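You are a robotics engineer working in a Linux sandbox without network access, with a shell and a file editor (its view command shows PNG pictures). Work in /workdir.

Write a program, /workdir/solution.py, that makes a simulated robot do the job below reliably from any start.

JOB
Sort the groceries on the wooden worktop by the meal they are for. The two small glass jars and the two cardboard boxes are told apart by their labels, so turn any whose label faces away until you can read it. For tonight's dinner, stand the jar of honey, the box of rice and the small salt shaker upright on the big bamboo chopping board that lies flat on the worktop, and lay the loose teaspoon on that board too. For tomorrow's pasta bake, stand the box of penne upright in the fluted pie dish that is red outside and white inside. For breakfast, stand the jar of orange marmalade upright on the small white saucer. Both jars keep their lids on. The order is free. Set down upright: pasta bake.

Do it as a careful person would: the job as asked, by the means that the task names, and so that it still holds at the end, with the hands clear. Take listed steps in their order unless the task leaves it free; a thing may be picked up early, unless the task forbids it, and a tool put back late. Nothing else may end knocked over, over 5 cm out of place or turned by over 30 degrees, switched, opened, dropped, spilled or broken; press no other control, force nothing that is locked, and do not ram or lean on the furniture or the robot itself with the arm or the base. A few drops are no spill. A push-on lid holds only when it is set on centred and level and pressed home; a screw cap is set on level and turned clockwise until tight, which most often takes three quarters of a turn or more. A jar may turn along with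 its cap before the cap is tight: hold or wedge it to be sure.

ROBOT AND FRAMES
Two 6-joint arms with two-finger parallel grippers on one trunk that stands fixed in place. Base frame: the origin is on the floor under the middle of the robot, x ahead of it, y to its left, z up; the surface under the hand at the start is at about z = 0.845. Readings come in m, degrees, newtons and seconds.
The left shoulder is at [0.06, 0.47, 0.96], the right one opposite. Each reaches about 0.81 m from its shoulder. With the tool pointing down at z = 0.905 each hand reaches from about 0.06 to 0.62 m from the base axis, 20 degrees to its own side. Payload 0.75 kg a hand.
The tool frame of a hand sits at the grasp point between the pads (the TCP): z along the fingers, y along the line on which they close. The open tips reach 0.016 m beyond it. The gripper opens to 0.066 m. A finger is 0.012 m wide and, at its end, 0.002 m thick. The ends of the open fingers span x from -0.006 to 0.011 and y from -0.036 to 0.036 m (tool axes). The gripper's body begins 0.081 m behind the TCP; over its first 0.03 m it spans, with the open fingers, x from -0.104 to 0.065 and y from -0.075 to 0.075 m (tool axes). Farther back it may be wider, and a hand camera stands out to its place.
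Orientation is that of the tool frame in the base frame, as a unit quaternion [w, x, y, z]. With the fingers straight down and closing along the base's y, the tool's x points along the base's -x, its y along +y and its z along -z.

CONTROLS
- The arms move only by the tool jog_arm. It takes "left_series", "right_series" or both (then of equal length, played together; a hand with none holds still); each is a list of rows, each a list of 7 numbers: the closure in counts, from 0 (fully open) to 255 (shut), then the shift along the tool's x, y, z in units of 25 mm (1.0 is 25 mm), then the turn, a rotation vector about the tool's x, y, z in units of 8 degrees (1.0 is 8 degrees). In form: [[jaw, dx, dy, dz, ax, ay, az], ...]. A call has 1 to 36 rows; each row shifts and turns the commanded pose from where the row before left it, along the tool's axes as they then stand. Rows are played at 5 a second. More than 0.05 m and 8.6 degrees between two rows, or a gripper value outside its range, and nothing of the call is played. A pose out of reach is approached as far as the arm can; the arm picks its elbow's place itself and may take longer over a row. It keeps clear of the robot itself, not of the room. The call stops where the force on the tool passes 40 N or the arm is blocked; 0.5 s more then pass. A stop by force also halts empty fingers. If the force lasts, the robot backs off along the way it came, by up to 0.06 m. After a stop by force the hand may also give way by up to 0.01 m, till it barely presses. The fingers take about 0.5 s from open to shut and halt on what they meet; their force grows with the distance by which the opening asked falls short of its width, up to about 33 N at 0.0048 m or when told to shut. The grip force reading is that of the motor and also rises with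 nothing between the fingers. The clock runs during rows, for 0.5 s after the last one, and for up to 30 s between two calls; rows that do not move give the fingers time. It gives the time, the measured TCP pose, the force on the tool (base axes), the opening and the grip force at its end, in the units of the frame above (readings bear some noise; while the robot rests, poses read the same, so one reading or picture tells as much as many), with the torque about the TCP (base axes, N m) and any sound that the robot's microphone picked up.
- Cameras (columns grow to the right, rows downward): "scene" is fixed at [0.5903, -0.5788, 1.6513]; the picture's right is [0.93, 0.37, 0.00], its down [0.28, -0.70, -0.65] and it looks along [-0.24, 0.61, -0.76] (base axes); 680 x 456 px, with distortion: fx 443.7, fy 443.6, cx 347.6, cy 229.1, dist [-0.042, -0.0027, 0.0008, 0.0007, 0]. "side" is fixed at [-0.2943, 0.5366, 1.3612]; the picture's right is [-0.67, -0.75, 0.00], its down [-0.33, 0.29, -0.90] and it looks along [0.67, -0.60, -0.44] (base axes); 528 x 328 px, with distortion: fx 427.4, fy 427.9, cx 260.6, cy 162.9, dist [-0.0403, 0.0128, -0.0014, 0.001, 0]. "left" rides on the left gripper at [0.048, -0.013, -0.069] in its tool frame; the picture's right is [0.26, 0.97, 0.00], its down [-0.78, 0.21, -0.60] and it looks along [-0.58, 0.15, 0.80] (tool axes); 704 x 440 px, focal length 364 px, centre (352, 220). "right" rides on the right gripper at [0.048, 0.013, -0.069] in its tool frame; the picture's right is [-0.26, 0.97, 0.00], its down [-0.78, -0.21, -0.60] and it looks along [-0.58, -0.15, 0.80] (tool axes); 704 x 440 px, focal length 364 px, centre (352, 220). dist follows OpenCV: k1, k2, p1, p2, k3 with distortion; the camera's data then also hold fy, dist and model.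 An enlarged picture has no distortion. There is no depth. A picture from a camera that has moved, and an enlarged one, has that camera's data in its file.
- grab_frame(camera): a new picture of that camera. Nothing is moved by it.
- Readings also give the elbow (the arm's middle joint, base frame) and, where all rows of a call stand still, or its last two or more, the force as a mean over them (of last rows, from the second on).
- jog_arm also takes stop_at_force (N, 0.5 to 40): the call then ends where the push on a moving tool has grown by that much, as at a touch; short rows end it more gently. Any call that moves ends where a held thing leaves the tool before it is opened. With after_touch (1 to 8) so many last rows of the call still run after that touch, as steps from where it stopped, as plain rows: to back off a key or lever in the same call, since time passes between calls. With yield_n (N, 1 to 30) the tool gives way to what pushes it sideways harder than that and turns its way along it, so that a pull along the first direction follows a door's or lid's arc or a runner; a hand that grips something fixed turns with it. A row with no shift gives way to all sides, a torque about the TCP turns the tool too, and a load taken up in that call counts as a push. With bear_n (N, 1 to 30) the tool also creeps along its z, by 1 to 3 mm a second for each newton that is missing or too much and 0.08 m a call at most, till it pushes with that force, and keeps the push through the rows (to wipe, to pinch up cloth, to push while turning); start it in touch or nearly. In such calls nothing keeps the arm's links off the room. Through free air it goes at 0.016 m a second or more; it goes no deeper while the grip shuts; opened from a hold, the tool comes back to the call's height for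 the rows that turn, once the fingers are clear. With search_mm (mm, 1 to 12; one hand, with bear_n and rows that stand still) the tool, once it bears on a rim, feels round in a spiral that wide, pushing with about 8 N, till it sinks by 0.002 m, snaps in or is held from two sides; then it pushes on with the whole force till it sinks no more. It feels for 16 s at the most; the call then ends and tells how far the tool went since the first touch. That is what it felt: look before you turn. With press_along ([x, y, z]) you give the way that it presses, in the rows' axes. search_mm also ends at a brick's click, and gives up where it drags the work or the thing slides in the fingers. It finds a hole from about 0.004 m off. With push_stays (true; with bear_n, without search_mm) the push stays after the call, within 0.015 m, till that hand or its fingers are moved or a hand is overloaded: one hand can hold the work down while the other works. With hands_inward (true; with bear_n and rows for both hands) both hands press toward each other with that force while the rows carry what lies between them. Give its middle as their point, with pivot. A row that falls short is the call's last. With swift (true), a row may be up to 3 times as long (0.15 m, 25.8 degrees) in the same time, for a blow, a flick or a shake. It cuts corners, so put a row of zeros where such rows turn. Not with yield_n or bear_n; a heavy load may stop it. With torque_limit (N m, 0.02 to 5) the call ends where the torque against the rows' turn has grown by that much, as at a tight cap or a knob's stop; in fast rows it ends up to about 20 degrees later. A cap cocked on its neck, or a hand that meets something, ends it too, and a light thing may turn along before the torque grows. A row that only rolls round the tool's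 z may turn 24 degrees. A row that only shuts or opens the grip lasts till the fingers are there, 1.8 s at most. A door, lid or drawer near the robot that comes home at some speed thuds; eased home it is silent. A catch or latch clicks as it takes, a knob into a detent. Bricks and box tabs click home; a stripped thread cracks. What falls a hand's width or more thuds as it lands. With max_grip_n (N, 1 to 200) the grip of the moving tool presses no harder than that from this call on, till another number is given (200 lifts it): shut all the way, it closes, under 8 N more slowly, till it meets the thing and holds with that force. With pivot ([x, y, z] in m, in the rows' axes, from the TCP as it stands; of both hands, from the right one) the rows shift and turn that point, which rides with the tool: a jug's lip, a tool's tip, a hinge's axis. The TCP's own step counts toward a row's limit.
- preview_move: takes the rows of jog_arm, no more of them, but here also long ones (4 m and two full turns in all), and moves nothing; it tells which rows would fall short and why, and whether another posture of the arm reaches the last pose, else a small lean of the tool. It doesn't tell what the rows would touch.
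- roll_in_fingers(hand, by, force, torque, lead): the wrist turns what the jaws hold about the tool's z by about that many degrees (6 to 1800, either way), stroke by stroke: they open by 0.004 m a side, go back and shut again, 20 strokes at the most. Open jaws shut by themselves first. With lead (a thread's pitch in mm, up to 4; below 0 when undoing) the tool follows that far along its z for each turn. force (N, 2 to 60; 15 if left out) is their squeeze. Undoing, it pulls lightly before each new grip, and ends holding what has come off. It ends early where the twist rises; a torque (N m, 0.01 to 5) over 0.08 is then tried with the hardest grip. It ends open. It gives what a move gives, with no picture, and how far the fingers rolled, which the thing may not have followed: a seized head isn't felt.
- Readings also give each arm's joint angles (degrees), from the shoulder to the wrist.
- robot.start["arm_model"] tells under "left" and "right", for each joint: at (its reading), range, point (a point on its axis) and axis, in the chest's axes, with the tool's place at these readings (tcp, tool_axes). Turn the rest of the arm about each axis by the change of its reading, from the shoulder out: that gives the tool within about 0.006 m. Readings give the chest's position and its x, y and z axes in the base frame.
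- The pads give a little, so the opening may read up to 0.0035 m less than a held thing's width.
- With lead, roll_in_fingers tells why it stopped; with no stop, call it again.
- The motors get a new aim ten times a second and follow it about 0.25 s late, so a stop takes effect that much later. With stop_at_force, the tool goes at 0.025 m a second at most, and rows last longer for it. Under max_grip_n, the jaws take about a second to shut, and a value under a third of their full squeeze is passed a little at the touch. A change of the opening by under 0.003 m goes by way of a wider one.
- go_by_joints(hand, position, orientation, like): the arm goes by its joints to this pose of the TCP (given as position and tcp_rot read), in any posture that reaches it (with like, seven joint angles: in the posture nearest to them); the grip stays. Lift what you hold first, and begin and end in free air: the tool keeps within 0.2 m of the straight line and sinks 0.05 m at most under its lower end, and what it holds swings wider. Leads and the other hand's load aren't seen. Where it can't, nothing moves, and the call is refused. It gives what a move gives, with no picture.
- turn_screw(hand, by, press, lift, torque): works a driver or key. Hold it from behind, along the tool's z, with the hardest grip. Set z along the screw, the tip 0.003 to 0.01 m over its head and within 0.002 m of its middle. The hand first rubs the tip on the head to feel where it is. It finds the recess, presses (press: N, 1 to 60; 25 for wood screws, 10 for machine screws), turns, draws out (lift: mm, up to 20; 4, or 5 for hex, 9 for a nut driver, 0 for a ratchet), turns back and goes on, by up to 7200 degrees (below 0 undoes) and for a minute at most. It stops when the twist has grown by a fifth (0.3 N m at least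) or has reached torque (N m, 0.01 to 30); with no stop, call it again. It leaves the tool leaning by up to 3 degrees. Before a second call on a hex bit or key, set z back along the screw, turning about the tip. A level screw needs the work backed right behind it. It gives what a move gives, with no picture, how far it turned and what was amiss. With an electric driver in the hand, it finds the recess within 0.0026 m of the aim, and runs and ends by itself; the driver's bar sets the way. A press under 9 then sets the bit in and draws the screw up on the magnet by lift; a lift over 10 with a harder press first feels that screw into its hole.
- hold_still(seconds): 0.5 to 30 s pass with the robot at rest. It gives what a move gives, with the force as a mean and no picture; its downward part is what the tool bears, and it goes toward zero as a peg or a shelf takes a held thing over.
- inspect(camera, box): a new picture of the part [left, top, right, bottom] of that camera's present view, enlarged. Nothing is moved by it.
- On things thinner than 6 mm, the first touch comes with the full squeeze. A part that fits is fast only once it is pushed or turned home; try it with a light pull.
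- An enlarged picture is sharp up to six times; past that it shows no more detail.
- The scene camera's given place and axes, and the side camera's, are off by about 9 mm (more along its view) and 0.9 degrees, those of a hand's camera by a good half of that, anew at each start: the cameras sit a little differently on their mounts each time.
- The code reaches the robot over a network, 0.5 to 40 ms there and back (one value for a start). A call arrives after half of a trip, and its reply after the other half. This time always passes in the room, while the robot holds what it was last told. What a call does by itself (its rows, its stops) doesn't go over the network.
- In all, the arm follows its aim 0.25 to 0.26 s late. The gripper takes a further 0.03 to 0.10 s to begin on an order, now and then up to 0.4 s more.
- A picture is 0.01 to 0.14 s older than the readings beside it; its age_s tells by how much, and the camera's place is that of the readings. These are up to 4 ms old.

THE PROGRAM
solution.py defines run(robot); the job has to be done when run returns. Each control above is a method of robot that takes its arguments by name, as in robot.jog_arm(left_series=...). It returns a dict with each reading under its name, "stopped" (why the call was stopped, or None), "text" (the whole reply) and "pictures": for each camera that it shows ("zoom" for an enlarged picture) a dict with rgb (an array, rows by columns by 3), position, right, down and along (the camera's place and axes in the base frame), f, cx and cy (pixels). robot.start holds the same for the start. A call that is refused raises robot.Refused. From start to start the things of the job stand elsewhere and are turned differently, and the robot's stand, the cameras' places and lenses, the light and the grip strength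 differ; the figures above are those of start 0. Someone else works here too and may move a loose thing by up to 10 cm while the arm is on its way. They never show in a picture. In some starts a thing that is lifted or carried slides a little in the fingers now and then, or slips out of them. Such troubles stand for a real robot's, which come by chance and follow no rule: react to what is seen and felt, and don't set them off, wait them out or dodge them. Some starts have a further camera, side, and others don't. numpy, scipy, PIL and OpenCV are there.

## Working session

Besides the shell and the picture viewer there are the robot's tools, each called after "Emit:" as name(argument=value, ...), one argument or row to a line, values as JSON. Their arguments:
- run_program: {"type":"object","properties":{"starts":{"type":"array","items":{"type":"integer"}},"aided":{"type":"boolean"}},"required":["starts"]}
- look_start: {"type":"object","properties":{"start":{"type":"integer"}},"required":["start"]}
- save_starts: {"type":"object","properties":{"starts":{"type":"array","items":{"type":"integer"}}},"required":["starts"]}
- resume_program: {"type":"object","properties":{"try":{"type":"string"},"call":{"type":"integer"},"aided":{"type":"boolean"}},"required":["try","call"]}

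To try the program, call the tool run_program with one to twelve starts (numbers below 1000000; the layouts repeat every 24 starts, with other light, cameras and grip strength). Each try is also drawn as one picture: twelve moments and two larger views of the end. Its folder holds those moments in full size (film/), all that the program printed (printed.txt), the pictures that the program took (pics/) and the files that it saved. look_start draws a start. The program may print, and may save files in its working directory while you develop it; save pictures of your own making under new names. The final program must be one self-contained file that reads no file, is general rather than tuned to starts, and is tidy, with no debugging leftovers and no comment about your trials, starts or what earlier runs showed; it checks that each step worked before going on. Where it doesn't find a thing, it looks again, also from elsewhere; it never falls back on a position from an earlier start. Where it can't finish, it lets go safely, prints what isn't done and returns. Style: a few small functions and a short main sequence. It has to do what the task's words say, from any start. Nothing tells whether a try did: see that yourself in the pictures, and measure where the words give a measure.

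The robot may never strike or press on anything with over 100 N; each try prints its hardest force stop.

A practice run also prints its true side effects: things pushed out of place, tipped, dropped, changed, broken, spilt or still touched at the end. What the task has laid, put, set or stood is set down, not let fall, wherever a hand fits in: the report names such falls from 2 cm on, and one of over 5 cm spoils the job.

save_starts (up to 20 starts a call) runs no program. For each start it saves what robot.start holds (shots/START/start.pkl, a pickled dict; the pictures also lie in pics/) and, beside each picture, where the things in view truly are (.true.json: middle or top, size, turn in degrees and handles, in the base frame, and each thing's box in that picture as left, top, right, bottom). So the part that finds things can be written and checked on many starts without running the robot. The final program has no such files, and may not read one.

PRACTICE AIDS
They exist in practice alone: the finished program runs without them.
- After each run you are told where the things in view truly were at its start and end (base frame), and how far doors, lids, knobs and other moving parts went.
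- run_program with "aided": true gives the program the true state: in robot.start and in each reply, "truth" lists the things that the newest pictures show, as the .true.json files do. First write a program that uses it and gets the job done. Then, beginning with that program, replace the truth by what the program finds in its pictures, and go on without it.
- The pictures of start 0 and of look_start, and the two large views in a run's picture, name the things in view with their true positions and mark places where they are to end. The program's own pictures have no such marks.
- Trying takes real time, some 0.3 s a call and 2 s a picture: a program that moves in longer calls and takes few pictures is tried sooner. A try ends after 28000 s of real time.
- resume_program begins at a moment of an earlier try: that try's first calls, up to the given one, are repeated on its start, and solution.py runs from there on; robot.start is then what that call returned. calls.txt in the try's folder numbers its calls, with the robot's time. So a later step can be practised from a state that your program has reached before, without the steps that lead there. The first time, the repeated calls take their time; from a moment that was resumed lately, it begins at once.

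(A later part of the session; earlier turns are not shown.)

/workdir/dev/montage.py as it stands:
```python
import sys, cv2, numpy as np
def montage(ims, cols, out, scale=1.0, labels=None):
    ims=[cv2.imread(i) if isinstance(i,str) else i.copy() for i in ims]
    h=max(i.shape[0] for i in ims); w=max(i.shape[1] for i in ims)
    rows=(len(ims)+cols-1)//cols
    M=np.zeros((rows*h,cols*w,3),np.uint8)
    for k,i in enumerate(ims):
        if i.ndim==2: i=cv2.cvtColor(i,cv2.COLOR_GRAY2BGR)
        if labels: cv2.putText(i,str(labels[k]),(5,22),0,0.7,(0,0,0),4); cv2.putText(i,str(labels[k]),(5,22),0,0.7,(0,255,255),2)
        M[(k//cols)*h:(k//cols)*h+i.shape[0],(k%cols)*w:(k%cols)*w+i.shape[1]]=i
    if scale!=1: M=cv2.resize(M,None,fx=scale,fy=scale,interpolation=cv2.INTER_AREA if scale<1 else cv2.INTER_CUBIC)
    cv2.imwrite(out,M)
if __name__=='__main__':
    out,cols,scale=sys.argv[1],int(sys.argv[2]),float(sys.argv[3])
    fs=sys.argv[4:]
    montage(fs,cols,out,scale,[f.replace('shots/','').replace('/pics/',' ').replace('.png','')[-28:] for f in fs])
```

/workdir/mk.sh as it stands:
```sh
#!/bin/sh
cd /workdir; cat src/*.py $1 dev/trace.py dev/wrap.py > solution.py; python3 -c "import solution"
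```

```bash
cd /workdir && cat src/c_plan.py src/d_job.py
```

```text
# ---------------------------------------------------------------- planning

PAD = np.array([0.004, 0, 0.008])  # middle of the pads, in tool axes


@dataclass
class Grip:
    spot: tuple    # where the pads take hold, from the middle of the thing's foot
    hover: float   # height over that spot from which the hand comes down
    leans: tuple
    width: tuple   # least and greatest opening with the thing in hand
    mass: float
    opening: float = OPENING


GRIPS = {
    "penne": Grip((0, 0, 0.152), 0.06, (40, 50, 58, 66), (0.042, 0.062), 0.45),
    "rice": Grip((0, 0, 0.135), 0.06, (20, 30, 40, 50, 58), (0.035, 0.054), 0.5),
    "marmalade": Grip((0, 0, 0.098), 0.025, (0, 15, 30, 40), (0.054, 0.064), 0.4),
    "honey": Grip((0, 0, 0.091), 0.025, (0, 15, 30, 40, 50), (0.053, 0.063), 0.4),
    "salt": Grip((0, 0, 0.06), 0.045, (0, 15, 30, 40, 50), (0.028, 0.045), 0.1),
    "teaspoon": Grip((0, 0, 0.009), 0.035, (0, 15, 30), (0.0005, 0.015), 0.02, 0.035),
}


def hand_points(opening):
    """Points on the fingers, the rails, both camera mounts and the wrist, in tool axes."""
    def block(*ranges):
        return list(itertools.product(*(np.linspace(*r) for r in ranges)))

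    fingers = [(0.004 + x * (0.007 + 0.3 * back), y * (opening / 2 + 0.003 + 0.42 * back),
                0.016 - back) for back, x, y in block((0, 0.09, 5), (-1, 1, 2), (-1, 1, 2))]
    return np.array(fingers + block((-0.025, 0.025, 2), (-0.075, 0.075, 5), (-0.115, -0.081, 2))
                    + block((0.07, 0.07, 1), (-0.03, 0.03, 2), (-0.1, -0.06, 2))
                    + block((-0.114, -0.065, 2), (-0.026, 0.026, 2), (-0.15, -0.09, 2))
                    + block((-0.04, 0.04, 2), (-0.035, 0.035, 2), (-0.23, -0.15, 2)))


def clearance(hand, joints, obstacles, opening=OPENING):
    """Least distance from the hand and the forearm to the obstacles, for each posture."""
    pos, rot = forward(hand, joints)
    elbow = shoulder(hand) + UPPER_ARM * (spin(2, SIDE[hand] * joints[..., 0])
                                          @ spin(1, joints[..., 1] + ELBOW_SET))[..., 2]
    forearm = np.linspace(pos - HAND * rot[..., 2], elbow, 6, axis=-2)
    points = pos[..., None, :] + hand_points(opening) @ np.swapaxes(rot, -1, -2)
    gaps = [points[..., 20:, 2].min(-1) - TABLE - 0.02]
    for thing in obstacles:
        gaps += [thing.distance(points).min(-1), thing.distance(forearm).min(-1) - 0.04]
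    return np.where(reachable(joints), np.min(gaps, 0), -1)


def crowding(gap):
    """Cost of passing something at this distance."""
    return np.where(gap < 0.004, np.inf, 10 * ramp(gap, 0.035, 0) ** 2)


@dataclass
class Hold:
    """A way of holding a thing. Its stations are x, y, z of the thing's foot and a heading."""
    hand: str
    thing: Thing
    heading: float
    lean: float

    @property
    def grip(self):
        return GRIPS[self.thing.name]

    @property
    def start(self):
        return np.r_[self.thing.pos, self.heading]

    def turned(self, stations):
        return spin(2, self.thing.yaw + stations[..., 3] - self.heading)

    def pose(self, stations, rise=0.0):
        rot = tool_axes(stations[..., 3], self.lean)
        return stations[..., :3] + self.turned(stations) @ self.grip.spot + rise * UP - rot @ PAD, rot

    def joints(self, stations, rise=0.0):
        return inverse(self.hand, *self.pose(stations, rise))

    def foot(self, stations):
        """Points around the thing's foot."""
        length, width, _ = self.thing.size
        rim = (rings((width / 2, 0))[::5] if self.thing.round else
               np.vstack([slab(part * length, width, 0) for part in (1, 0.6, 0.2)]))
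        return stations[..., None, :3] + rim @ np.swapaxes(self.turned(stations), -1, -2)

    def gap(self, stations, obstacles):
        """Least distance from the hand and the thing to the obstacles."""
        foot = self.foot(stations)
        return np.min([clearance(self.hand, self.joints(stations), obstacles, self.grip.opening)]
                      + [other.distance(foot).min(-1) + 0.006 for other in obstacles], 0)

    def cost(self, stations, obstacles):
        """Cost of taking or leaving the thing at each station."""
        joints, hover = self.joints(stations), self.joints(stations, self.grip.hover + 0.01)
        gap = np.minimum(self.gap(stations, obstacles), clearance(self.hand, hover, obstacles))
        gap[abs(hover - joints).max(-1) > 40] = -1
        wrist_ahead = -tool_axes(stations[..., 3], self.lean)[..., 0, 2]
        return np.nan_to_num(
            crowding(gap) + 20 * ramp(wrist_ahead, 0.1, 0.6) + 6 * ramp(hover[..., 2], 60, 28) ** 2
            + ramp(joints[..., 4], 30, 8) + ramp(abs(joints[..., 5]), 155, 171), nan=np.inf)


def route(hold, goal, obstacles):
    """The lowest clear way for a held thing to the goal station, and its cost."""
    start = hold.start
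    across = spin(2, bearing(goal - start))[:, 1]
    best = np.inf, None
    for lift, detour, unwind in itertools.product((0.02, 0.035, 0.06, 0.09, 0.13, 0.21),
                                                  (0, -0.05, 0.05, -0.1, 0.1, -0.16, 0.16),
                                                  (0, -360, 360)):
        end = goal + [0, 0, 0, unwind]
        cost = 40 * lift + 5 * abs(detour) + abs(end[3] - start[3]) / 200
        if cost > best[0] or abs(end[3] - start[3]) > 300:
            continue
        corners = np.array([start, start, (start + end) / 2 + np.r_[detour * across, 0], end, end])
        corners[:, 2] = start[2] + 0.02, *[max(start[2], end[2]) + lift] * 3, end[2] + 0.02
        stations = np.vstack([np.linspace(a, b, 2 + int(max(np.linalg.norm((b - a)[:3]) / 0.015,
                                                            abs(b - a)[3] / 5)))[1:]
                              for a, b in zip(corners, corners[1:])])
        joints = hold.joints(np.vstack([start, stations]))
        if reachable(joints).all() and abs(np.diff(joints, axis=0)).max() < 20:
            cost += crowding(hold.gap(stations, obstacles).min())
            best = min(best, (cost, stations), key=lambda option: option[0])
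    return best


def plan(thing, goals, things, base=None):
    """The best hold and route that bring a thing to one of the stations that goals(hold) offers."""
    others = [t for t in things if t.name != thing.name]
    around = [t for t in others if not (t.floor and t.beyond_rim(thing.pos) < 0)]
    beside_goal = [t for t in others if t is not base]
    headings = (np.arange(0, 360, 15.0) if thing.round else
                thing.yaw + np.array([0, 180, -6, 6, 174, 186]))
    skew = 0 if thing.round else abs(wrap(headings - thing.yaw, 180)) / 2
    options = []
    for hand, lean in itertools.product(SIDE, GRIPS[thing.name].leans):
        holds = [Hold(hand, thing, wrap(heading), lean) for heading in headings]
        takes = skew + np.array([hold.cost(hold.start[None], around)[0] for hold in holds])
        for i in np.argsort(takes)[:12]:
            if takes[i] < 100:
                stations, costs = goals(holds[i])
                twist = holds[i].joints(stations)[:, 5] - holds[i].joints(holds[i].start)[5]
                costs = costs + holds[i].cost(stations, beside_goal) + takes[i] + lean / 40
                ranks = np.argsort(costs + 10 * ramp(abs(twist), 90, 300) ** 2 + abs(twist) / 300)
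                options += [(costs[k], holds[i], stations[k]) for k in ranks[:3] if costs[k] < 100]
    best = np.inf, None, None
    for cost, hold, goal in sorted(options, key=lambda option: option[0])[:60]:
        if cost + 1 < best[0]:
            cost += route(hold, goal, others)[0]
            best = min(best, (cost, hold, goal), key=lambda option: option[0])
    return best


def spread_out(places, headings):
    return np.array([[*place, heading] for place in places for heading in headings])


# Where each thing would best stand on the board: ahead of its middle and to the left of it.
BOARD_SPOTS = {"rice": (0.06, 0), "honey": (-0.045, 0.058), "salt": (-0.045, -0.065),
               "teaspoon": (-0.142, -0.025)}
BOARD_HOLES = np.array([[-0.147, 0.088, 0], [0.147, -0.088, 0]])  # whichever way round it lies


def onto(base):
    """Goals on a base: the middle of a round one, or any place that is well on the board."""
    headings = np.arange(-180, 180, 15)

    def middle(hold):
        return spread_out([base.pos + base.floor * UP], headings), 0

    def on_board(hold):
        board = replace(base, yaw=wrap(base.yaw, 180))
        liked = np.r_[BOARD_SPOTS[hold.thing.name], base.floor]
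        shifts = grid(0.02, 0, (-0.16, 0.101), (-0.14, 0.141)).reshape(-1, 3)
        stations = spread_out(board.placed(liked + shifts), headings)
        foot = hold.foot(stations)
        margin = -base.beyond_rim(foot).max(-1)
        hole = np.linalg.norm((foot[:, :, None] - base.placed(BOARD_HOLES))[..., :2], axis=-1)
        keep = (margin > 0.014) & (hole.min((1, 2)) > 0.03) & reachable(hold.joints(stations))
        astray = np.linalg.norm(stations[:, :3] - board.placed(liked), axis=1)
        return stations[keep], (100 * astray + 2 * ramp(margin, 0.025, 0.014))[keep]

    return middle if base.round else on_board


def toward_robot(thing):
    return bearing([-0.2, 0, 0] - thing.pos)


def label_forward(hold):
    """Goals that leave a jar where it is, with its label toward the robot."""
    askew = np.arange(-30, 31, 15)
    headings = wrap(hold.heading + toward_robot(hold.thing) - hold.thing.yaw + askew)
    return spread_out([hold.thing.pos], headings), abs(askew) / 30


# ---------------------------------------------------------------- looking

class Worktop:
    """Both arms, and what their cameras have found."""

    def __init__(self, robot):
        self.arms = {name: Arm(robot, name) for name in SIDE}
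        self.anchors, self.things = [], {}
        self.unread = {kind.name for kind in KINDS if kind.ink}

    def calibrate(self):
        views = []
        for arm in self.arms.values():
            shots = []
            for lookout in LOW_LOOKOUTS + LOOKOUTS:
                arm.swing(posture(arm.name, *lookout))
                shots.append((arm.picture(), arm.joints))
            arm.eye = eye_from_fingers([shot[0] for shot in shots[len(LOW_LOOKOUTS):]], arm.eye)
            views += [View(arm, *shot) for shot in shots]
        self.settle(views, JOINT_OFFSET, 0.12)
        self.anchors, self.things = views, find(views, {})
        self.read_labels(views, list(self.things))

    def settle(self, views, offset, gate):
        """Place the views by the grain, and keep each arm's joint errors for its next moves."""
        same_arm = [[one.arm is other.arm for other in views] for one in views]
        spread = np.kron(same_arm, np.diag(offset**2)) + np.diag(np.tile(JOINT_PLAY**2, len(views)))
        register(views, self.anchors, spread, gate)
        for arm in {view.arm for view in views}:
            arm.errors = np.mean([view.errors for view in views if view.arm is arm], 0)

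    def look(self, arm, lookout=None):
        if lookout:
            arm.swing(posture(arm.name, *lookout))
        view = View(arm, arm.picture(), arm.joints)
        self.settle([view], JOINT_PLAY / 2, 0.025)
        return view

    def survey(self):
        """Check that all things are where expected; if not, look from more and more places."""
        views = [self.look(arm) for arm in self.arms.values()]
        found = track(views, self.things)
        for lookouts in (LOOKOUTS[1:5:2], LOW_LOOKOUTS[::2] + LOOKOUTS[::2]):
            if len(found) < len(KINDS):
                for arm in self.arms.values():
                    views += [self.look(arm, lookout) for lookout in lookouts]
                    arm.swing(posture(arm.name, *REST))
                found = find(views, self.things)
        self.things = found

    def read_labels(self, views, names):
        """Read the labels that face the robot, and name the things by them."""
        for name in (name for name in names if name in self.unread and name in self.things):
            thing = self.things[name]
            if not faces_away(thing):
                says = read_label(thing, views, masked(views, self.in_front_of(thing)))
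                if says:
                    self.unread.discard(says)
                    self.rename(name, says)

    def rename(self, name, says):
        sources = {says: name, name: says}
        seen = {kind: self.things.get(sources.get(kind.name, kind.name)) for kind in KINDS}
        self.things = {kind.name: replace(kind, pos=thing.pos, yaw=thing.yaw)
                       for kind, thing in seen.items() if thing}

    def in_front_of(self, thing):
        return [other for other in self.others(thing) if other.ink and other.pos[0] < thing.pos[0]]

    def others(self, thing):
        return [other for other in self.things.values() if other.name != thing.name]


def faces_away(thing):
    """The boxes are printed on both sides, so only a jar's label can."""
    return thing.form == "jar" and abs(wrap(thing.yaw - toward_robot(thing))) > 60


def read_closely(top, name):
    """Hold a camera in front of a label and read it."""
    thing = top.things[name]
    heading = toward_robot(thing)
    if thing.form == "box":
        heading += wrap(thing.yaw + 90 - heading, 180)
    pos = np.r_[thing.pos[:2], TABLE + 0.29] + 0.19 * spin(2, heading)[:, 0]
    arm = top.arms["left" if pos[1] > 0 else "right"]
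    joints = inverse(arm.name, pos, tool_axes(heading, 0))
    if not reachable(joints):
        raise Setback("no camera gets in front of its label")
    arm.swing(joints)
    views = [top.look(arm)]
    arm.swing(posture(arm.name, *REST))
    top.things[name] = thing = fit(thing, views)
    if thing.form == "jar":
        thing.yaw = label_direction(thing, views, masked(views, top.in_front_of(thing)))
    unread = len(top.unread)
    if thing.match > 0.25:
        top.read_labels(views, [name])
    if len(top.unread) == unread:
        raise Setback("its label could not be read")


# ---------------------------------------------------------------- handling

def withdraw(arm):
    path = way_up(arm.name, arm.joints + arm.errors)
    if len(path) > 1:
        arm.follow(path, relax=False)
    arm.swing(posture(arm.name, *REST))
    arm.grip(OPENING)


def line_up(top, hold):
    """Hover over a thing and correct the hand's place by close looks. Returns the new hold."""
    arm, expected = top.arms[hold.hand], hold.thing
    path = way_up(arm.name, hold.joints(hold.start, hold.grip.hover))[::-1]
    arm.swing(path[0])
    arm.grip(hold.grip.opening)
    if not arm.follow(path):
        raise Setback("the way down was blocked")
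    leeway = np.clip((hold.grip.opening - hold.grip.width[1]) / 3, 0.0008, 0.003)
    for reach in (0.012, 0.005, 0.005, 0.005):
        thing = fit(hold.thing, [top.look(arm)], reach=reach)
        if thing.match < 0.2 or np.linalg.norm(thing.pos - expected.pos) > 0.015:
            raise Setback("it is not where it was seen")
        hold = replace(hold, thing=thing, heading=hold.heading + thing.yaw - hold.thing.yaw)
        pos, rot = hold.pose(hold.start, hold.grip.hover)
        if (abs((arm.pose()[0] - pos) @ rot) < [0.003, leeway, 0.004]).all():
            break
        arm.move(pos, rot)
    return hold


def holding(arm, hold):
    return arm.jaw == SHUT and hold.grip.width[0] < arm.width < hold.grip.width[1]


def grasp(arm, hold):
    arm.follow(hold.joints(hold.start, np.linspace(hold.grip.hover, 0, 9)[:, None]), learn=0)
    if np.linalg.norm(arm.pose()[0] - hold.pose(hold.start)[0]) > 0.005:
        raise Setback("the fingers did not get down beside it")
    arm.grip(0)
    if not holding(arm, hold):
        raise Setback("the fingers did not close on it")
    arm.load = hold.grip.mass


def carry(top, hold, stations):
    """Carry a thing along the stations in short legs, a little higher after each stop."""
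    arm, reached, rise = top.arms[hold.hand], 0, 0.0
    while reached < len(stations) - 1:
        went = arm.follow(hold.joints(stations[reached:reached + 9], rise), relax=False)
        top.look(arm)
        if not holding(arm, hold):
            raise Setback("it slipped out of the fingers")
        if went:
            reached += 8
        elif rise < 0.03:
            rise += 0.012
            reached = np.linalg.norm(hold.joints(stations) - arm.joints, axis=1).argmin()
        else:
            raise Setback("its way was blocked")


def lower(arm, hold):
    """Lower a held thing in short steps till the hand stops sinking."""
    pos, rot = arm.pose()
    heights = [pos[2]]
    for depth in np.arange(0, 0.25, 0.002):
        arm.follow(inverse(arm.name, pos - np.outer([depth, depth + 0.002], UP), rot), False, 0)
        heights.append(arm.pose()[0][2])
        if not holding(arm, hold) or len(heights) > 3 and heights[-4] - heights[-1] < 0.0015:
            return


def let_go(arm, hold):
    """Set down what the hand bears, open it and take it away."""
    if arm.load and holding(arm, hold):
        lower(arm, hold)
    arm.load, arm.drift = 0.0, np.zeros(6)
    arm.move(*arm.pose())
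    arm.grip(hold.grip.opening)
    pos, rot = arm.pose()
    path = inverse(arm.name, *straight((pos, rot), (pos + hold.grip.hover * UP, rot), 0.008, 5))
    if reachable(path[1:]).any():
        arm.follow(path[:1 + reachable(path[1:]).sum()], relax=False)
    withdraw(arm)


def transfer(top, hold, goal):
    arm = top.arms[hold.hand]
    try:
        hold = line_up(top, hold)
        _, stations = route(hold, goal, top.others(hold.thing))
        if stations is None:
            raise Setback("there is no clear way for it")
        grasp(arm, hold)
        carry(top, hold, np.vstack([np.linspace(hold.start, stations[0], 6), stations[1:]]))
        arm.follow(hold.joints(goal, np.linspace(0.02, 0.008, 5)[:, None]), False, 0)
    finally:
        let_go(arm, hold)
    top.things[hold.thing.name] = replace(hold.thing, pos=goal[:3].copy(),
                                          yaw=hold.thing.yaw + goal[3] - hold.heading)


# ---------------------------------------------------------------- the job

PLACES = {"penne": "pie dish", "rice": "board", "marmalade": "saucer", "honey": "board",
          "salt": "board", "teaspoon": "board"}
ATTEMPTS = 6


def is_done(top, name):
    thing, base = top.things.get(name), top.things.get(PLACES[name])
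    if not thing or not base or name in top.unread:
        return False
    return base.beyond_rim(thing.placed(thing.hull())).max() < (-0.025 if base.round else -0.002)


def next_move(top, names):
    """The easiest move among these things, with a liking for the earlier ones."""
    best = np.inf, None, None
    for rank, name in enumerate(names):
        if 8 * rank < best[0]:
            thing, base = top.things[name], top.things[PLACES[name]]
            goals = label_forward if name in top.unread else onto(base)
            cost, hold, goal = plan(thing, goals, top.things.values(), base)
            best = min(best, (cost + 8 * rank, hold, goal), key=lambda option: option[0])
    return best[1:]


def sort_groceries(top):
    attempts = dict.fromkeys(PLACES, 0)
    while names := [name for name, place in PLACES.items() if attempts[name] < ATTEMPTS
                    and {name, place} <= top.things.keys() and not is_done(top, name)]:
        legible = [name for name in names if name in top.unread and not faces_away(top.things[name])]
        hold, goal = (None, None) if legible else next_move(top, names)
        if not hold and not legible:
            return
        name = hold.thing.name if hold else legible[0]
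        attempts[name] += 1
        try:
            transfer(top, hold, goal) if hold else read_closely(top, name)
        except Setback as setback:
            print(f"{name}: {setback}")
        top.survey()


def run(robot):
    top = Worktop(robot)
    for arm in top.arms.values():
        withdraw(arm)
    top.calibrate()
    sort_groceries(top)
    left = [f"{name} on the {place}" for name, place in PLACES.items() if not is_done(top, name)]
    print("Not done: " + ", ".join(left) if left else "All sorted.")
```

```bash
cd /workdir && cat dev/trace.py dev/wrap.py dev/off.py dev/t5.py dev/carry.py
```

```text
# ---- development tracing
_T=open('trace.txt','w',buffering=1); _L=[None]
_N={'penne':'pasta box','rice':'fragrant rice box','marmalade':'orange marmalade jar','honey':'honey jar','pie dish':'pie dish','saucer':'saucer','salt':'salt shaker','board':'bamboo chopping board','teaspoon':'teaspoon'}
def _p(*a): print('[%d p%d]'%(len(_L[0].log)-1,sum(n in('grab_frame','inspect') for n,k,r in _L[0].log)),*a,file=_T)
def _err(t):
    q=_L[0].truth.get(_N[t.name])
    return '%s %.2f '%(t.name[:5],t.match)+('e(%.0f,%.0f)'%tuple((t.pos[:2]-q['centre'][:2])*1e3) if q else '(%.0f,%.0f)'%tuple(t.pos[:2]*1e3))
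def _after(owner,name,show):
    f=owner[name] if isinstance(owner,dict) else getattr(owner,name)
    def g(*a,**k):
        r=f(*a,**k); show(r,*a,**k); return r
    owner.__setitem__(name,g) if isinstance(owner,dict) else setattr(owner,name,g)
_after(Arm,'__init__',lambda r,s,robot,n:_L.__setitem__(0,robot))
_after(globals(),'find',lambda r,v,*a:_p('FIND',len(v),' | '.join(map(_err,r.values())),'MISSING',[k.name for k in KINDS if k.name not in r]))
_after(globals(),'fit',lambda r,t,v,*a,**k:len(v)==1 and _p('  fit',_err(r),'shift',((r.pos-t.pos)*1e3).round(1),'%.1f'%(r.yaw-t.yaw),'errs',v[0].errors.round(2)))
_after(globals(),'plan',lambda r,t,*a:_p('PLAN',t.name,'%.1f'%r[0],r[1] and (r[1].hand,r[1].lean,round(r[1].heading)),r[2]))
def _sf(r,s,path,*a,**k):
    p,R=forward(s.name,path[-1]); _p('    follow',len(path),'' if r else 'HALT','at',p.round(3),'off',((s.pose()[0]-p)*1e3).round(1),'dq',(s.joints+s.errors-path[-1]).round(1),'F',s.force.round(0),'w %.1f'%(s.width*1e3))
_after(Arm,'follow',_sf)
_after(Arm,'grip',lambda r,s,j,**k:_p('    grip',j,'w %.1f'%(s.width*1e3),s.pose()[0].round(4)))
_after(globals(),'track',lambda r,v,*a:_p('TRACK',len(v),' | '.join(map(_err,r.values())),'MISSING',[k.name for k in KINDS if k.name not in r]))
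_after(globals(),'label_direction',lambda r,t,v,m:_p('LABELDIR',t.name,len(v),r,'true',_L[0].truth and (_L[0].truth[_N[t.name]]['yaw']-90)%360))
_after(globals(),'paint',lambda r,s,n,c,*a:len(s)<70 and _p('  paint',c,'%.0f %.2f'%(r[0].sum(),r[1].sum()/(r[0].sum()+10))))
_after(globals(),'read_label',lambda r,t,v,m:_p('LABEL',t.name,'says',r))
_after(Setback,'__init__',lambda r,s,m:_p('SETBACK',m))
_after(Arm,'finish',lambda r,s,reply,aim:_L[0].log[-1][2].update(dev=dict(hand=s.name,aim=inverse(s.name,*s.aim),q=s.joints,lead=s.lead,load=s.load,errors=s.errors,drift=s.drift)))
_after(Worktop,'look',lambda v,s,*a:_L[0].log[-1][2].update(dev=dict(hand=v.arm.name,q=v.joints,errors=v.errors,eye=v.arm.eye,width=v.width,things={n:(t.pos,t.yaw) for n,t in s.things.items()})))


# ---- development wrapper
import pickle as _pickle, time as _time, traceback as _tb
np.set_printoptions(suppress=True, linewidth=200, precision=4)
class _Logger:
    def __init__(s, robot): s._r=robot; s.start=robot.start; s.Refused=robot.Refused; s.log=[('start',{},robot.start)]; s.truth={t['name']:t for t in robot.start.get('truth',[])}
    def __getattr__(s, n):
        def f(**k):
            try: r=getattr(s._r,n)(**k)
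            except s.Refused as e: s.log.append((n,k,str(e))); raise
            q=dict(r); q['pictures']={c:{**p,'rgb':None} for c,p in r.get('pictures',{}).items()}
            s.log.append((n,k,q)); s.last=r
            if r.get('truth'): s.truth={**s.truth,**{t['name']:t for t in r['truth']}}
            ex={a:r[a] for a in r if a not in s.start and 'mean' not in a and 'allow' not in a and a not in('taken','truth','stops so far') and 'times' not in a}
            if r['stopped'] or ex: _p('   STOP', n, r['stopped'] or ex)
            return r
        return f
_run=run
def run(robot):
    L=_Logger(robot); t=_time.time()
    try: _run(L)
    except Exception: print(_tb.format_exc())
    _pickle.dump(L.log,open('log.pkl','wb')); print('real s %.0f cpu %.0f'%(_time.time()-t,_time.process_time()))
"""offline helpers: load the sources and a run's log"""
import sys,glob,pickle,types,os,time; sys.path.insert(0,'/workdir/dev')
import numpy as np, cv2
from montage import montage
from truth import truth
np.set_printoptions(suppress=True,linewidth=200,precision=3)
S=types.ModuleType('S'); sys.modules['S']=S
_src=''.join(open(f).read() for f in sorted(glob.glob('/workdir/src/*.py'))); open('/tmp/S.py','w').write(_src)
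exec(compile(_src,'/tmp/S.py','exec'),S.__dict__)
NAMES={'penne':'pasta box','rice':'fragrant rice box','marmalade':'orange marmalade jar','honey':'honey jar','pie dish':'pie dish','saucer':'saucer','salt':'salt shaker','board':'bamboo chopping board','teaspoon':'teaspoon'}
def load(run):
    d=f'/workdir/runs/{run}'; log=pickle.load(open(d+'/log.pkl','rb'))
    fs=sorted((f for f in glob.glob(d+'/pics/*.png') if '/000_' not in f),key=lambda f:int(os.path.basename(f).split('_')[0])); i=0
    for n,k,r in log[1:]:
        if isinstance(r,dict):
            for c,p in r['pictures'].items(): p['file']=fs[i]; i+=1
    return log
def pic(p): return {**p,'rgb':cv2.imread(p['file'])[...,::-1].copy()} if p['rgb'] is None else p
class Replay:
    class Refused(Exception): pass
    def __init__(s,run): s.log=load(run); s.start=s.log[0][2]; s.i=0
    def __getattr__(s,n):
        def f(**k):
            s.i+=1; m,_,r=s.log[s.i]; assert m==n,(s.i,m,n)
            if isinstance(r,str): raise s.Refused(r)
            return {**r,'pictures':{c:pic(p) for c,p in r['pictures'].items()}}
        return f
def draw(view,things,im=None):
    im=view.rgb[...,::-1].copy() if im is None else im
    for t in things:
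        for c,p in t.parts:
            for u in view.project(S.outline(t,p,view)[0]):
                if abs(u).max()<2000: cv2.circle(im,(int(u[0]*16),int(u[1]*16)),16,(255,0,0),-1,cv2.LINE_AA,4)
    return im
def views_of(run,idx=None):
    """rebuild the Views of a run: picture numbers (1-based) -> View"""
    log=load(run); rb=Replay.__new__(Replay); rb.start=log[0][2]; P=[(i,r) for i,(n,k,r) in enumerate(log) if n=='grab_frame']; out=[]
    for n in idx:
        i,r=P[n-1]; d=r['dev']; arm=S.Arm(rb,d['hand']); arm.eye,arm.errors,arm.width=d['eye'],d['errors'],d['width']
        v=S.View(arm,pic(r['pictures'][d['hand']]),d['q']); v.things={k.name:S.replace(k,pos=d['things'][k.name][0],yaw=d['things'][k.name][1]) for k in S.KINDS if k.name in d['things']}
        v.truth={t['name']:t for t in r.get('truth',[])}; out.append(v)
    return out
def files(run): return [p['file'] for n,k,r in load(run)[1:] if isinstance(r,dict) for p in r['pictures'].values()]
from off import *
if os.environ.get('SP'): S.BOARD_SPOTS.update(eval(os.environ['SP']))
for s in map(int,sys.argv[1:]):
    T=truth(s); W={k.name:S.replace(k,pos=np.r_[T[NAMES[k.name]]['centre'][:2],.845],yaw=T[NAMES[k.name]]['yaw']+90*(k.name=='board')) for k in S.KINDS}; o=[]; t0=time.time()
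    for n,b in (('penne','pie dish'),('marmalade','saucer'),('rice','board'),('honey','board'),('salt','board'),('teaspoon','board')):
        c,h,st=S.plan(W[n],S.onto(W[b]),list(W.values()),W[b])
        if h is None: o.append(n[:3]+' NONE'); continue
        if b=='board': o.append('%s %.1f %s l%d h%d>%d z%.0f (%d,%d)'%(n[:3],c,h.hand[0],h.lean,h.heading,st[3],(S.route(h,st,[w for w in W.values() if w.name!=n])[1][:,2].max()-.845)*1e3,*(st[:2]-W[b].pos[:2])*1e3))
        W[n]=S.replace(W[n],pos=st[:3],yaw=W[n].yaw+st[3]-h.heading)
    print(s,W['board'].pos[:2],' | '.join(o),'%.0fs'%(time.time()-t0))
from off import *
H={k.name:k.size[2] for k in S.KINDS}; H.update(marmalade=.103,honey=.096)
for run in sys.argv[1:]:
    log=load(run); cur=[]; print('==',run)
    def flush():
        if cur: print(cur[0][0][:5],'call',cur[0][4],'foot z',[int(c[1]) for c in cur],'slide',[round(c[2][2]-cur[0][2][2]) for c in cur],'rel z %.0f'%cur[0][2][2],'w',[round(c[3]*1e3,1) for c in cur if c is cur[0] or abs(c[3]-cur[0][3])>3e-4]); cur.clear()
    for i,(n,k,r) in enumerate(log):
        if n!='grab_frame' or 'dev' not in r: continue
        d=r['dev']
        if log[i-1][2][d['hand']+'_grip_force']<5: flush(); continue
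        p,R=S.forward(d['hand'],d['q']+d['errors']); T={t['name']:t for t in r['truth']}
        c=[(np.linalg.norm(T[v]['centre']-p),k) for k,v in NAMES.items() if v in T and k in S.GRIPS]
        if not c: continue
        nm=min(c)[1]; ce=np.array(T[NAMES[nm]]['centre'])
        cur.append((nm,(ce[2]-H[nm]/2-.845)*1e3,(ce-p)*1e3,d['width'],i))
    flush()
```

```bash
cd /workdir && ./mk.sh
```

```text
(no output)
```

Emit:
run_program(
  starts=[6,7,8,9,10,11,12,13,14],
  aided=true,
)

```text
start 6: the program ran to its end; ended at 549 s after 367 calls; force stops 0; side effects: none; picture: runs/014_start6/film.png
truly, at the start (base frame, m): honey jar middle [0.438, 0.147, 0.893], turned -29.0 degrees; bamboo chopping board middle [0.69, 0.17, 0.854], turned -90.0 degrees; fragrant rice box middle [0.411, 0.312, 0.93], turned 62.0 degrees; salt shaker middle [0.519, -0.001, 0.889], turned -2.0 degrees; teaspoon middle [0.36, 0.13, 0.852], turned -90.0 degrees; pasta box middle [0.52, -0.16, 0.94], turned -90.0 degrees; pie dish middle [0.691, -0.122, 0.867], turned 1.0 degrees; orange marmalade jar middle [0.386, -0.269, 0.896], turned 46.0 degrees; saucer middle [0.4, -0.05, 0.855], turned -90.0 degrees; lid middle [0.438, 0.147, 0.937], turned -29.0 degrees; lid middle [0.386, -0.269, 0.944], turned 46.0 degrees
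truly, at the end (base frame, m): honey jar middle [0.606, 0.226, 0.911], turned -28.0 degrees; bamboo chopping board middle [0.69, 0.17, 0.854], turned -90.0 degrees; fragrant rice box middle [0.71, 0.189, 0.948], turned -16.0 degrees; salt shaker middle [0.566, 0.103, 0.907], turned 12.0 degrees; teaspoon middle [0.36, 0.13, 0.852], turned -90.0 degrees; pasta box middle [0.693, -0.12, 0.947], turned -136.0 degrees; pie dish middle [0.691, -0.122, 0.867], turned 1.0 degrees; orange marmalade jar middle [0.396, -0.05, 0.903], turned -114.0 degrees; saucer middle [0.4, -0.05, 0.855], turned -90.0 degrees; spray bottle trigger middle [0.615, -0.508, 1.07], turned to -0.0 degrees (shut 0.0, open 20.0)
truly, parts that move: spray bottle trigger turns from 0 (shut) to 20 (open) degrees: -0 at the start, -0 to -0 on the way, -0 at the end; top drawer slides from 0 (shut) to 475 (open) mm: 0 at the start, 0 to 0 on the way, 0 at the end
Not done: teaspoon on the board
real s 615 cpu 81

start 7: the program did not end by itself; ended at 70 s after 58 calls; force stops 0; side effects: none; picture: runs/014_start7/film.png
truly, at the start (base frame, m): honey jar middle [0.349, 0.131, 0.893], turned 17.0 degrees; bamboo chopping board middle [0.59, 0.17, 0.854], turned -90.0 degrees; fragrant rice box middle [0.355, 0.351, 0.93], turned 155.0 degrees; salt shaker middle [0.248, 0.107, 0.889], turned 115.0 degrees; teaspoon middle [0.293, 0.261, 0.852], turned -9.0 degrees; pasta box middle [0.42, -0.16, 0.94], turned -90.0 degrees; pie dish middle [0.631, -0.113, 0.867], turned 179.0 degrees; orange marmalade jar middle [0.283, -0.23, 0.896], turned 158.0 degrees; saucer middle [0.294, -0.021, 0.855], turned -83.0 degrees; lid middle [0.349, 0.131, 0.937], turned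 17.0 degrees; lid middle [0.283, -0.23, 0.944], turned 158.0 degrees; egg middle [0.3, 0.56, 0.866], turned -90.0 degrees
truly, at the end (base frame, m): honey jar middle [0.349, 0.131, 0.893], turned 17.0 degrees; bamboo chopping board middle [0.59, 0.17, 0.854], turned -90.0 degrees; fragrant rice box middle [0.355, 0.351, 0.93], turned 155.0 degrees; salt shaker middle [0.248, 0.107, 0.889], turned 115.0 degrees; teaspoon middle [0.293, 0.261, 0.852], turned -9.0 degrees; pasta box middle [0.42, -0.16, 0.94], turned -90.0 degrees; pie dish middle [0.631, -0.113, 0.867], turned 179.0 degrees; orange marmalade jar middle [0.283, -0.23, 0.896], turned 158.0 degrees; saucer middle [0.294, -0.021, 0.855], turned -83.0 degrees; spray bottle trigger middle [0.515, -0.508, 1.07], turned to -0.0 degrees (shut 0.0, open 20.0); lid middle [0.283, -0.23, 0.944], turned 158.0 degrees; spray bottle middle [0.55, -0.52, 0.98], turned -20.0 degrees
truly, parts that move: spray bottle trigger turns from 0 (shut) to 20 (open) degrees: -0 at the start, -0 to -0 on the way, -0 at the end

start 8: the program ran to its end; ended at 681 s after 458 calls; force stops 0; side effects: none; picture: runs/014_start8/film.png
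truly, at the start (base frame, m): honey jar middle [0.407, 0.166, 0.893], turned -86.0 degrees; bamboo chopping board middle [0.64, 0.22, 0.854], turned -90.0 degrees; fragrant rice box middle [0.408, 0.351, 0.93], turned -83.0 degrees; salt shaker middle [0.322, 0.045, 0.889], turned -85.0 degrees; teaspoon middle [0.322, 0.231, 0.852], turned -102.0 degrees; pasta box middle [0.47, -0.11, 0.94], turned -90.0 degrees; pie dish middle [0.644, -0.072, 0.867], turned 177.0 degrees; orange marmalade jar middle [0.322, -0.257, 0.896], turned 86.0 degrees; saucer middle [0.325, -0.094, 0.855], turned -101.0 degrees; lid middle [0.407, 0.166, 0.937], turned -86.0 degrees; lid middle [0.322, -0.257, 0.944], turned 86.0 degrees
truly, at the end (base frame, m): honey jar middle [0.594, 0.282, 0.911], turned -86.0 degrees; bamboo chopping board middle [0.64, 0.22, 0.854], turned -90.0 degrees; fragrant rice box middle [0.702, 0.217, 0.948], turned -29.0 degrees; salt shaker middle [0.597, 0.154, 0.907], turned -80.0 degrees; teaspoon middle [0.498, 0.195, 0.87], turned -89.0 degrees; pasta box middle [0.645, -0.069, 0.947], turned -119.0 degrees; pie dish middle [0.644, -0.072, 0.867], turned 177.0 degrees; orange marmalade jar middle [0.323, -0.096, 0.903], turned -114.0 degrees; saucer middle [0.325, -0.094, 0.855], turned -101.0 degrees; spray bottle trigger middle [0.566, -0.457, 1.07], turned to -0.0 degrees (shut 0.0, open 20.0); spray bottle middle [0.6, -0.47, 0.98], turned -20.0 degrees
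truly, parts that move: spray bottle trigger turns from 0 (shut) to 20 (open) degrees: -0 at the start, -0 to -0 on the way, -0 at the end; left double base unit door turns from 0 (shut) to 108 (open) degrees: 0 at the start, 0 to 0 on the way, 0 at the end
penne: it slipped out of the fingers
rice: it is not where it was seen
All sorted.
real s 696 cpu 97

start 9: the program ran to its end; ended at 424 s after 307 calls; force stops 0; side effects: none; picture: runs/014_start9/film.png
truly, at the start (base frame, m): honey jar middle [0.358, 0.087, 0.893], turned -173.0 degrees; bamboo chopping board middle [0.59, 0.12, 0.854], turned -90.0 degrees; fragrant rice box middle [0.35, 0.266, 0.93], turned -77.0 degrees; salt shaker middle [0.416, -0.086, 0.889], turned 70.0 degrees; teaspoon middle [0.26, 0.193, 0.852], turned -100.0 degrees; pasta box middle [0.42, -0.21, 0.94], turned -90.0 degrees; pie dish middle [0.61, -0.21, 0.867], turned -90.0 degrees; orange marmalade jar middle [0.319, -0.291, 0.896], turned -175.0 degrees; saucer middle [0.289, -0.106, 0.855], turned -94.0 degrees; lid middle [0.358, 0.087, 0.937], turned -173.0 degrees; lid middle [0.319, -0.291, 0.944], turned -175.0 degrees
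truly, at the end (base frame, m): honey jar middle [0.545, 0.179, 0.911], turned -79.0 degrees; bamboo chopping board middle [0.59, 0.12, 0.854], turned -90.0 degrees; fragrant rice box middle [0.651, 0.117, 0.948], turned -45.0 degrees; salt shaker middle [0.542, 0.056, 0.907], turned 40.0 degrees; teaspoon middle [0.448, 0.094, 0.87], turned -90.0 degrees; pasta box middle [0.612, -0.206, 0.947], turned -134.0 degrees; pie dish middle [0.61, -0.21, 0.867], turned -90.0 degrees; orange marmalade jar middle [0.289, -0.105, 0.903], turned -175.0 degrees; saucer middle [0.289, -0.106, 0.855], turned -94.0 degrees; spray bottle trigger middle [0.515, -0.558, 1.07], turned to -0.0 degrees (shut 0.0, open 20.0); spray bottle middle [0.55, -0.57, 0.98], turned -20.0 degrees
truly, parts that move: spray bottle trigger turns from 0 (shut) to 20 (open) degrees: -0 at the start, -0 to -0 on the way, -0 at the end; kitchen scale tare button slides from 0 (shut) to 2 (open) mm: -0 at the start, -0 to -0 on the way, -0 at the end; top drawer slides from 0 (shut) to 475 (open) mm: 0 at the start, 0 to 0 on the way, 0 at the end; left double base unit door turns from 0 (shut) to 108 (open) degrees: 0 at the start, 0 to 0 on the way, 0 at the end
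All sorted.
real s 532 cpu 75

start 10: the program ran to its end; ended at 770 s after 505 calls; force stops 0; side effects: none; picture: runs/014_start10/film.png
truly, at the start (base frame, m): honey jar middle [0.36, 0.1, 0.893], turned -90.0 degrees; bamboo chopping board middle [0.59, 0.12, 0.854], turned -90.0 degrees; fragrant rice box middle [0.307, 0.332, 0.93], turned -107.0 degrees; salt shaker middle [0.437, -0.045, 0.889], turned 2.0 degrees; teaspoon middle [0.254, 0.161, 0.852], turned -53.0 degrees; pasta box middle [0.432, -0.192, 0.94], turned -95.0 degrees; pie dish middle [0.714, -0.219, 0.867], turned -88.0 degrees; orange marmalade jar middle [0.282, -0.281, 0.896], turned 115.0 degrees; saucer middle [0.291, -0.039, 0.855], turned -175.0 degrees; lid middle [0.36, 0.1, 0.937], turned -90.0 degrees; lid middle [0.282, -0.281, 0.944], turned 115.0 degrees
truly, at the end (base frame, m): honey jar middle [0.548, 0.184, 0.911], turned -90.0 degrees; bamboo chopping board middle [0.59, 0.12, 0.854], turned -90.0 degrees; fragrant rice box middle [0.651, 0.12, 0.948], turned 165.0 degrees; salt shaker middle [0.543, 0.059, 0.907], turned -14.0 degrees; teaspoon middle [0.448, 0.095, 0.87], turned 91.0 degrees; pasta box middle [0.714, -0.214, 0.947], turned -134.0 degrees; pie dish middle [0.714, -0.219, 0.867], turned -88.0 degrees; orange marmalade jar middle [0.29, -0.038, 0.903], turned -120.0 degrees; saucer middle [0.291, -0.039, 0.855], turned -175.0 degrees; spray bottle trigger middle [0.515, -0.558, 1.07], turned to -0.0 degrees (shut 0.0, open 20.0); spray bottle middle [0.55, -0.57, 0.98], turned -20.0 degrees
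truly, parts that move: spray bottle trigger turns from 0 (shut) to 20 (open) degrees: -0 at the start, -0 to -0 on the way, -0 at the end; kitchen scale tare button slides from 0 (shut) to 2 (open) mm: -0 at the start, -0 to -0 on the way, -0 at the end; top drawer slides from 0 (shut) to 475 (open) mm: 0 at the start, 0 to 0 on the way, 0 at the end; left double base unit door turns from 0 (shut) to 108 (open) degrees: 0 at the start, 0 to 0 on the way, 0 at the end
honey: it slipped out of the fingers
teaspoon: it slipped out of the fingers
All sorted.
real s 763 cpu 115

start 11: the program did not end by itself; ended at 99 s after 70 calls; force stops 0; side effects: pasta box is still touched; picture: runs/014_start11/film.png
truly, at the start (base frame, m): honey jar middle [0.354, 0.072, 0.893], turned -81.0 degrees; bamboo chopping board middle [0.59, 0.07, 0.854], turned -90.0 degrees; fragrant rice box middle [0.359, 0.254, 0.93], turned 147.0 degrees; salt shaker middle [0.317, -0.032, 0.889], turned -113.0 degrees; teaspoon middle [0.235, 0.01, 0.852], turned 99.0 degrees; pasta box middle [0.42, -0.26, 0.94], turned -90.0 degrees; pie dish middle [0.621, -0.229, 0.867], turned -5.0 degrees; orange marmalade jar middle [0.273, -0.298, 0.896], turned 16.0 degrees; saucer middle [0.3, -0.15, 0.855], turned -90.0 degrees; lid middle [0.354, 0.072, 0.937], turned -81.0 degrees; lid middle [0.273, -0.298, 0.944], turned 16.0 degrees; egg middle [0.3, 0.46, 0.866], turned -90.0 degrees
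truly, at the end (base frame, m): honey jar middle [0.354, 0.072, 0.893], turned -81.0 degrees; bamboo chopping board middle [0.59, 0.07, 0.854], turned -90.0 degrees; fragrant rice box middle [0.359, 0.254, 0.93], turned 147.0 degrees; salt shaker middle [0.317, -0.032, 0.889], turned -113.0 degrees; teaspoon middle [0.235, 0.01, 0.852], turned 99.0 degrees; pasta box middle [0.423, -0.262, 1.005], turned -90.0 degrees; pie dish middle [0.621, -0.229, 0.867], turned -5.0 degrees; orange marmalade jar middle [0.273, -0.298, 0.896], turned 16.0 degrees; saucer middle [0.3, -0.15, 0.855], turned -90.0 degrees; lid middle [0.273, -0.298, 0.944], turned 16.0 degrees; sponge middle [0.52, -0.47, 0.861]; spray bottle trigger middle [0.515, -0.608, 1.07], turned to -0.0 degrees (shut 0.0, open 20.0); lid middle [0.354, 0.072, 0.937], turned -81.0 degrees; spray bottle middle [0.55, -0.62, 0.98], turned -20.0 degrees; dish brush middle [0.64, -0.54, 0.865], turned -85.0 degrees; egg middle [0.3, 0.46, 0.866], turned -90.0 degrees
truly, parts that move: spray bottle trigger turns from 0 (shut) to 20 (open) degrees: -0 at the start, -0 to -0 on the way, -0 at the end; kitchen scale tare button slides from 0 (shut) to 2 (open) mm: -0 at the start, -0 to -0 on the way, -0 at the end

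start 12: the program ran to its end; ended at 463 s after 325 calls; force stops 0; side effects: none; picture: runs/014_start12/film.png
truly, at the start (base frame, m): honey jar middle [0.36, 0.15, 0.893], turned -90.0 degrees; bamboo chopping board middle [0.59, 0.17, 0.854], turned -90.0 degrees; fragrant rice box middle [0.333, 0.332, 0.93], turned -12.0 degrees; salt shaker middle [0.479, 0.01, 0.889], turned -109.0 degrees; teaspoon middle [0.253, 0.198, 0.852], turned 53.0 degrees; pasta box middle [0.418, -0.129, 0.94], turned 83.0 degrees; pie dish middle [0.636, -0.166, 0.867], turned 91.0 degrees; orange marmalade jar middle [0.264, -0.202, 0.896], turned 171.0 degrees; saucer middle [0.295, -0.061, 0.855], turned 0.0 degrees; lid middle [0.264, -0.202, 0.944], turned 171.0 degrees; lid middle [0.36, 0.15, 0.937], turned -90.0 degrees; sponge middle [0.52, -0.37, 0.861]; egg middle [0.3, 0.56, 0.866], turned -90.0 degrees
truly, at the end (base frame, m): honey jar middle [0.543, 0.236, 0.911], turned -90.0 degrees; bamboo chopping board middle [0.59, 0.17, 0.854], turned -90.0 degrees; fragrant rice box middle [0.65, 0.171, 0.948], turned -15.0 degrees; salt shaker middle [0.547, 0.102, 0.907], turned -95.0 degrees; teaspoon middle [0.448, 0.149, 0.87], turned 90.0 degrees; pasta box middle [0.636, -0.167, 0.947], turned 44.0 degrees; pie dish middle [0.636, -0.166, 0.867], turned 91.0 degrees; orange marmalade jar middle [0.294, -0.062, 0.903], turned -118.0 degrees; saucer middle [0.295, -0.061, 0.855], turned 0.0 degrees; spray bottle trigger middle [0.516, -0.507, 1.07], turned to -0.0 degrees (shut 0.0, open 20.0); spray bottle middle [0.55, -0.52, 0.98], turned -20.0 degrees
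truly, parts that move: spray bottle trigger turns from 0 (shut) to 20 (open) degrees: -0 at the start, -0 to -0 on the way, -0 at the end; kitchen scale tare button slides from 0 (shut) to 2 (open) mm: -0 at the start, -0 to -0 on the way, -0 at the end; top drawer slides from 0 (shut) to 475 (open) mm: 0 at the start, 0 to 0 on the way, 0 at the end; left double base unit door turns from 0 (shut) to 108 (open) degrees: 0 at the start, 0 to 0 on the way, 0 at the end
All sorted.
real s 533 cpu 77

start 13: the program ran to its end; ended at 340 s after 254 calls; force stops 0; side effects: none; picture: runs/014_start13/film.png
truly, at the start (base frame, m): honey jar middle [0.349, 0.192, 0.893], turned -83.0 degrees; bamboo chopping board middle [0.59, 0.22, 0.854], turned -90.0 degrees; fragrant rice box middle [0.339, 0.371, 0.93], turned -82.0 degrees; salt shaker middle [0.422, 0.041, 0.889], turned 156.0 degrees; teaspoon middle [0.235, 0.27, 0.852], turned 91.0 degrees; pasta box middle [0.42, -0.11, 0.94], turned -90.0 degrees; pie dish middle [0.61, -0.11, 0.867], turned -90.0 degrees; orange marmalade jar middle [0.296, -0.212, 0.896], turned -121.0 degrees; saucer middle [0.275, 0.001, 0.855], turned 84.0 degrees; lid middle [0.296, -0.212, 0.944], turned -121.0 degrees; lid middle [0.349, 0.192, 0.937], turned -83.0 degrees; sponge middle [0.52, -0.32, 0.861]; egg middle [0.3, 0.61, 0.866], turned -90.0 degrees
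truly, at the end (base frame, m): honey jar middle [0.542, 0.277, 0.911], turned -83.0 degrees; bamboo chopping board middle [0.59, 0.22, 0.854], turned -90.0 degrees; fragrant rice box middle [0.651, 0.219, 0.948], turned -44.0 degrees; salt shaker middle [0.546, 0.156, 0.907], turned -174.0 degrees; teaspoon middle [0.45, 0.195, 0.87], turned 90.0 degrees; pasta box middle [0.61, -0.111, 0.947], turned -135.0 degrees; pie dish middle [0.61, -0.11, 0.867], turned -90.0 degrees; orange marmalade jar middle [0.272, 0.0, 0.903], turned -120.0 degrees; saucer middle [0.275, 0.001, 0.855], turned 84.0 degrees; spray bottle trigger middle [0.516, -0.457, 1.07], turned to -0.0 degrees (shut 0.0, open 20.0); spray bottle middle [0.55, -0.47, 0.98], turned -20.0 degrees; lid middle [0.542, 0.277, 0.955], turned -83.0 degrees
truly, parts that move: spray bottle trigger turns from 0 (shut) to 20 (open) degrees: -0 at the start, -0 to -0 on the way, -0 at the end; kitchen scale tare button slides from 0 (shut) to 2 (open) mm: -0 at the start, -0 to -0 on the way, -0 at the end; top drawer slides from 0 (shut) to 475 (open) mm: 0 at the start, 0 to 0 on the way, 0 at the end; left double base unit door turns from 0 (shut) to 108 (open) degrees: 0 at the start, 0 to 0 on the way, 0 at the end
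All sorted.
real s 423 cpu 61

start 14: the program ran to its end; ended at 468 s after 339 calls; force stops 0; side effects: none; picture: runs/014_start14/film.png
truly, at the start (base frame, m): honey jar middle [0.331, 0.168, 0.893], turned 179.0 degrees; bamboo chopping board middle [0.59, 0.17, 0.854], turned -90.0 degrees; fragrant rice box middle [0.34, 0.301, 0.93], turned 0.0 degrees; salt shaker middle [0.373, 0.078, 0.889], turned -99.0 degrees; teaspoon middle [0.26, 0.13, 0.852], turned -90.0 degrees; pasta box middle [0.437, -0.175, 0.94], turned 91.0 degrees; pie dish middle [0.619, -0.11, 0.867], turned -85.0 degrees; orange marmalade jar middle [0.261, -0.299, 0.896], turned -96.0 degrees; saucer middle [0.3, -0.05, 0.855], turned -90.0 degrees; lid middle [0.331, 0.168, 0.937], turned 179.0 degrees; lid middle [0.261, -0.299, 0.944], turned -96.0 degrees; sponge middle [0.52, -0.37, 0.861]; egg middle [0.3, 0.56, 0.866], turned -90.0 degrees
truly, at the end (base frame, m): honey jar middle [0.547, 0.232, 0.911], turned -74.0 degrees; bamboo chopping board middle [0.59, 0.17, 0.854], turned -90.0 degrees; fragrant rice box middle [0.651, 0.17, 0.948], turned -16.0 degrees; salt shaker middle [0.548, 0.106, 0.907], turned -84.0 degrees; teaspoon middle [0.449, 0.145, 0.87], turned -91.0 degrees; pasta box middle [0.62, -0.11, 0.947], turned 60.0 degrees; pie dish middle [0.619, -0.11, 0.867], turned -85.0 degrees; orange marmalade jar middle [0.301, -0.05, 0.903], turned -96.0 degrees; saucer middle [0.3, -0.05, 0.855], turned -90.0 degrees; spray bottle middle [0.55, -0.52, 0.98], turned -20.0 degrees
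truly, parts that move: spray bottle trigger turns from 0 (shut) to 20 (open) degrees: -0 at the start, -0 to -0 on the way, -0 at the end; kitchen scale tare button slides from 0 (shut) to 2 (open) mm: -0 at the start, -0 to -0 on the way, -0 at the end; top drawer slides from 0 (shut) to 475 (open) mm: 0 at the start, 0 to 0 on the way, 0 at the end; left double base unit door turns from 0 (shut) to 108 (open) degrees: 0 at the start, 0 to 0 on the way, 0 at the end
honey: it slipped out of the fingers
All sorted.
real s 585 cpu 86
```

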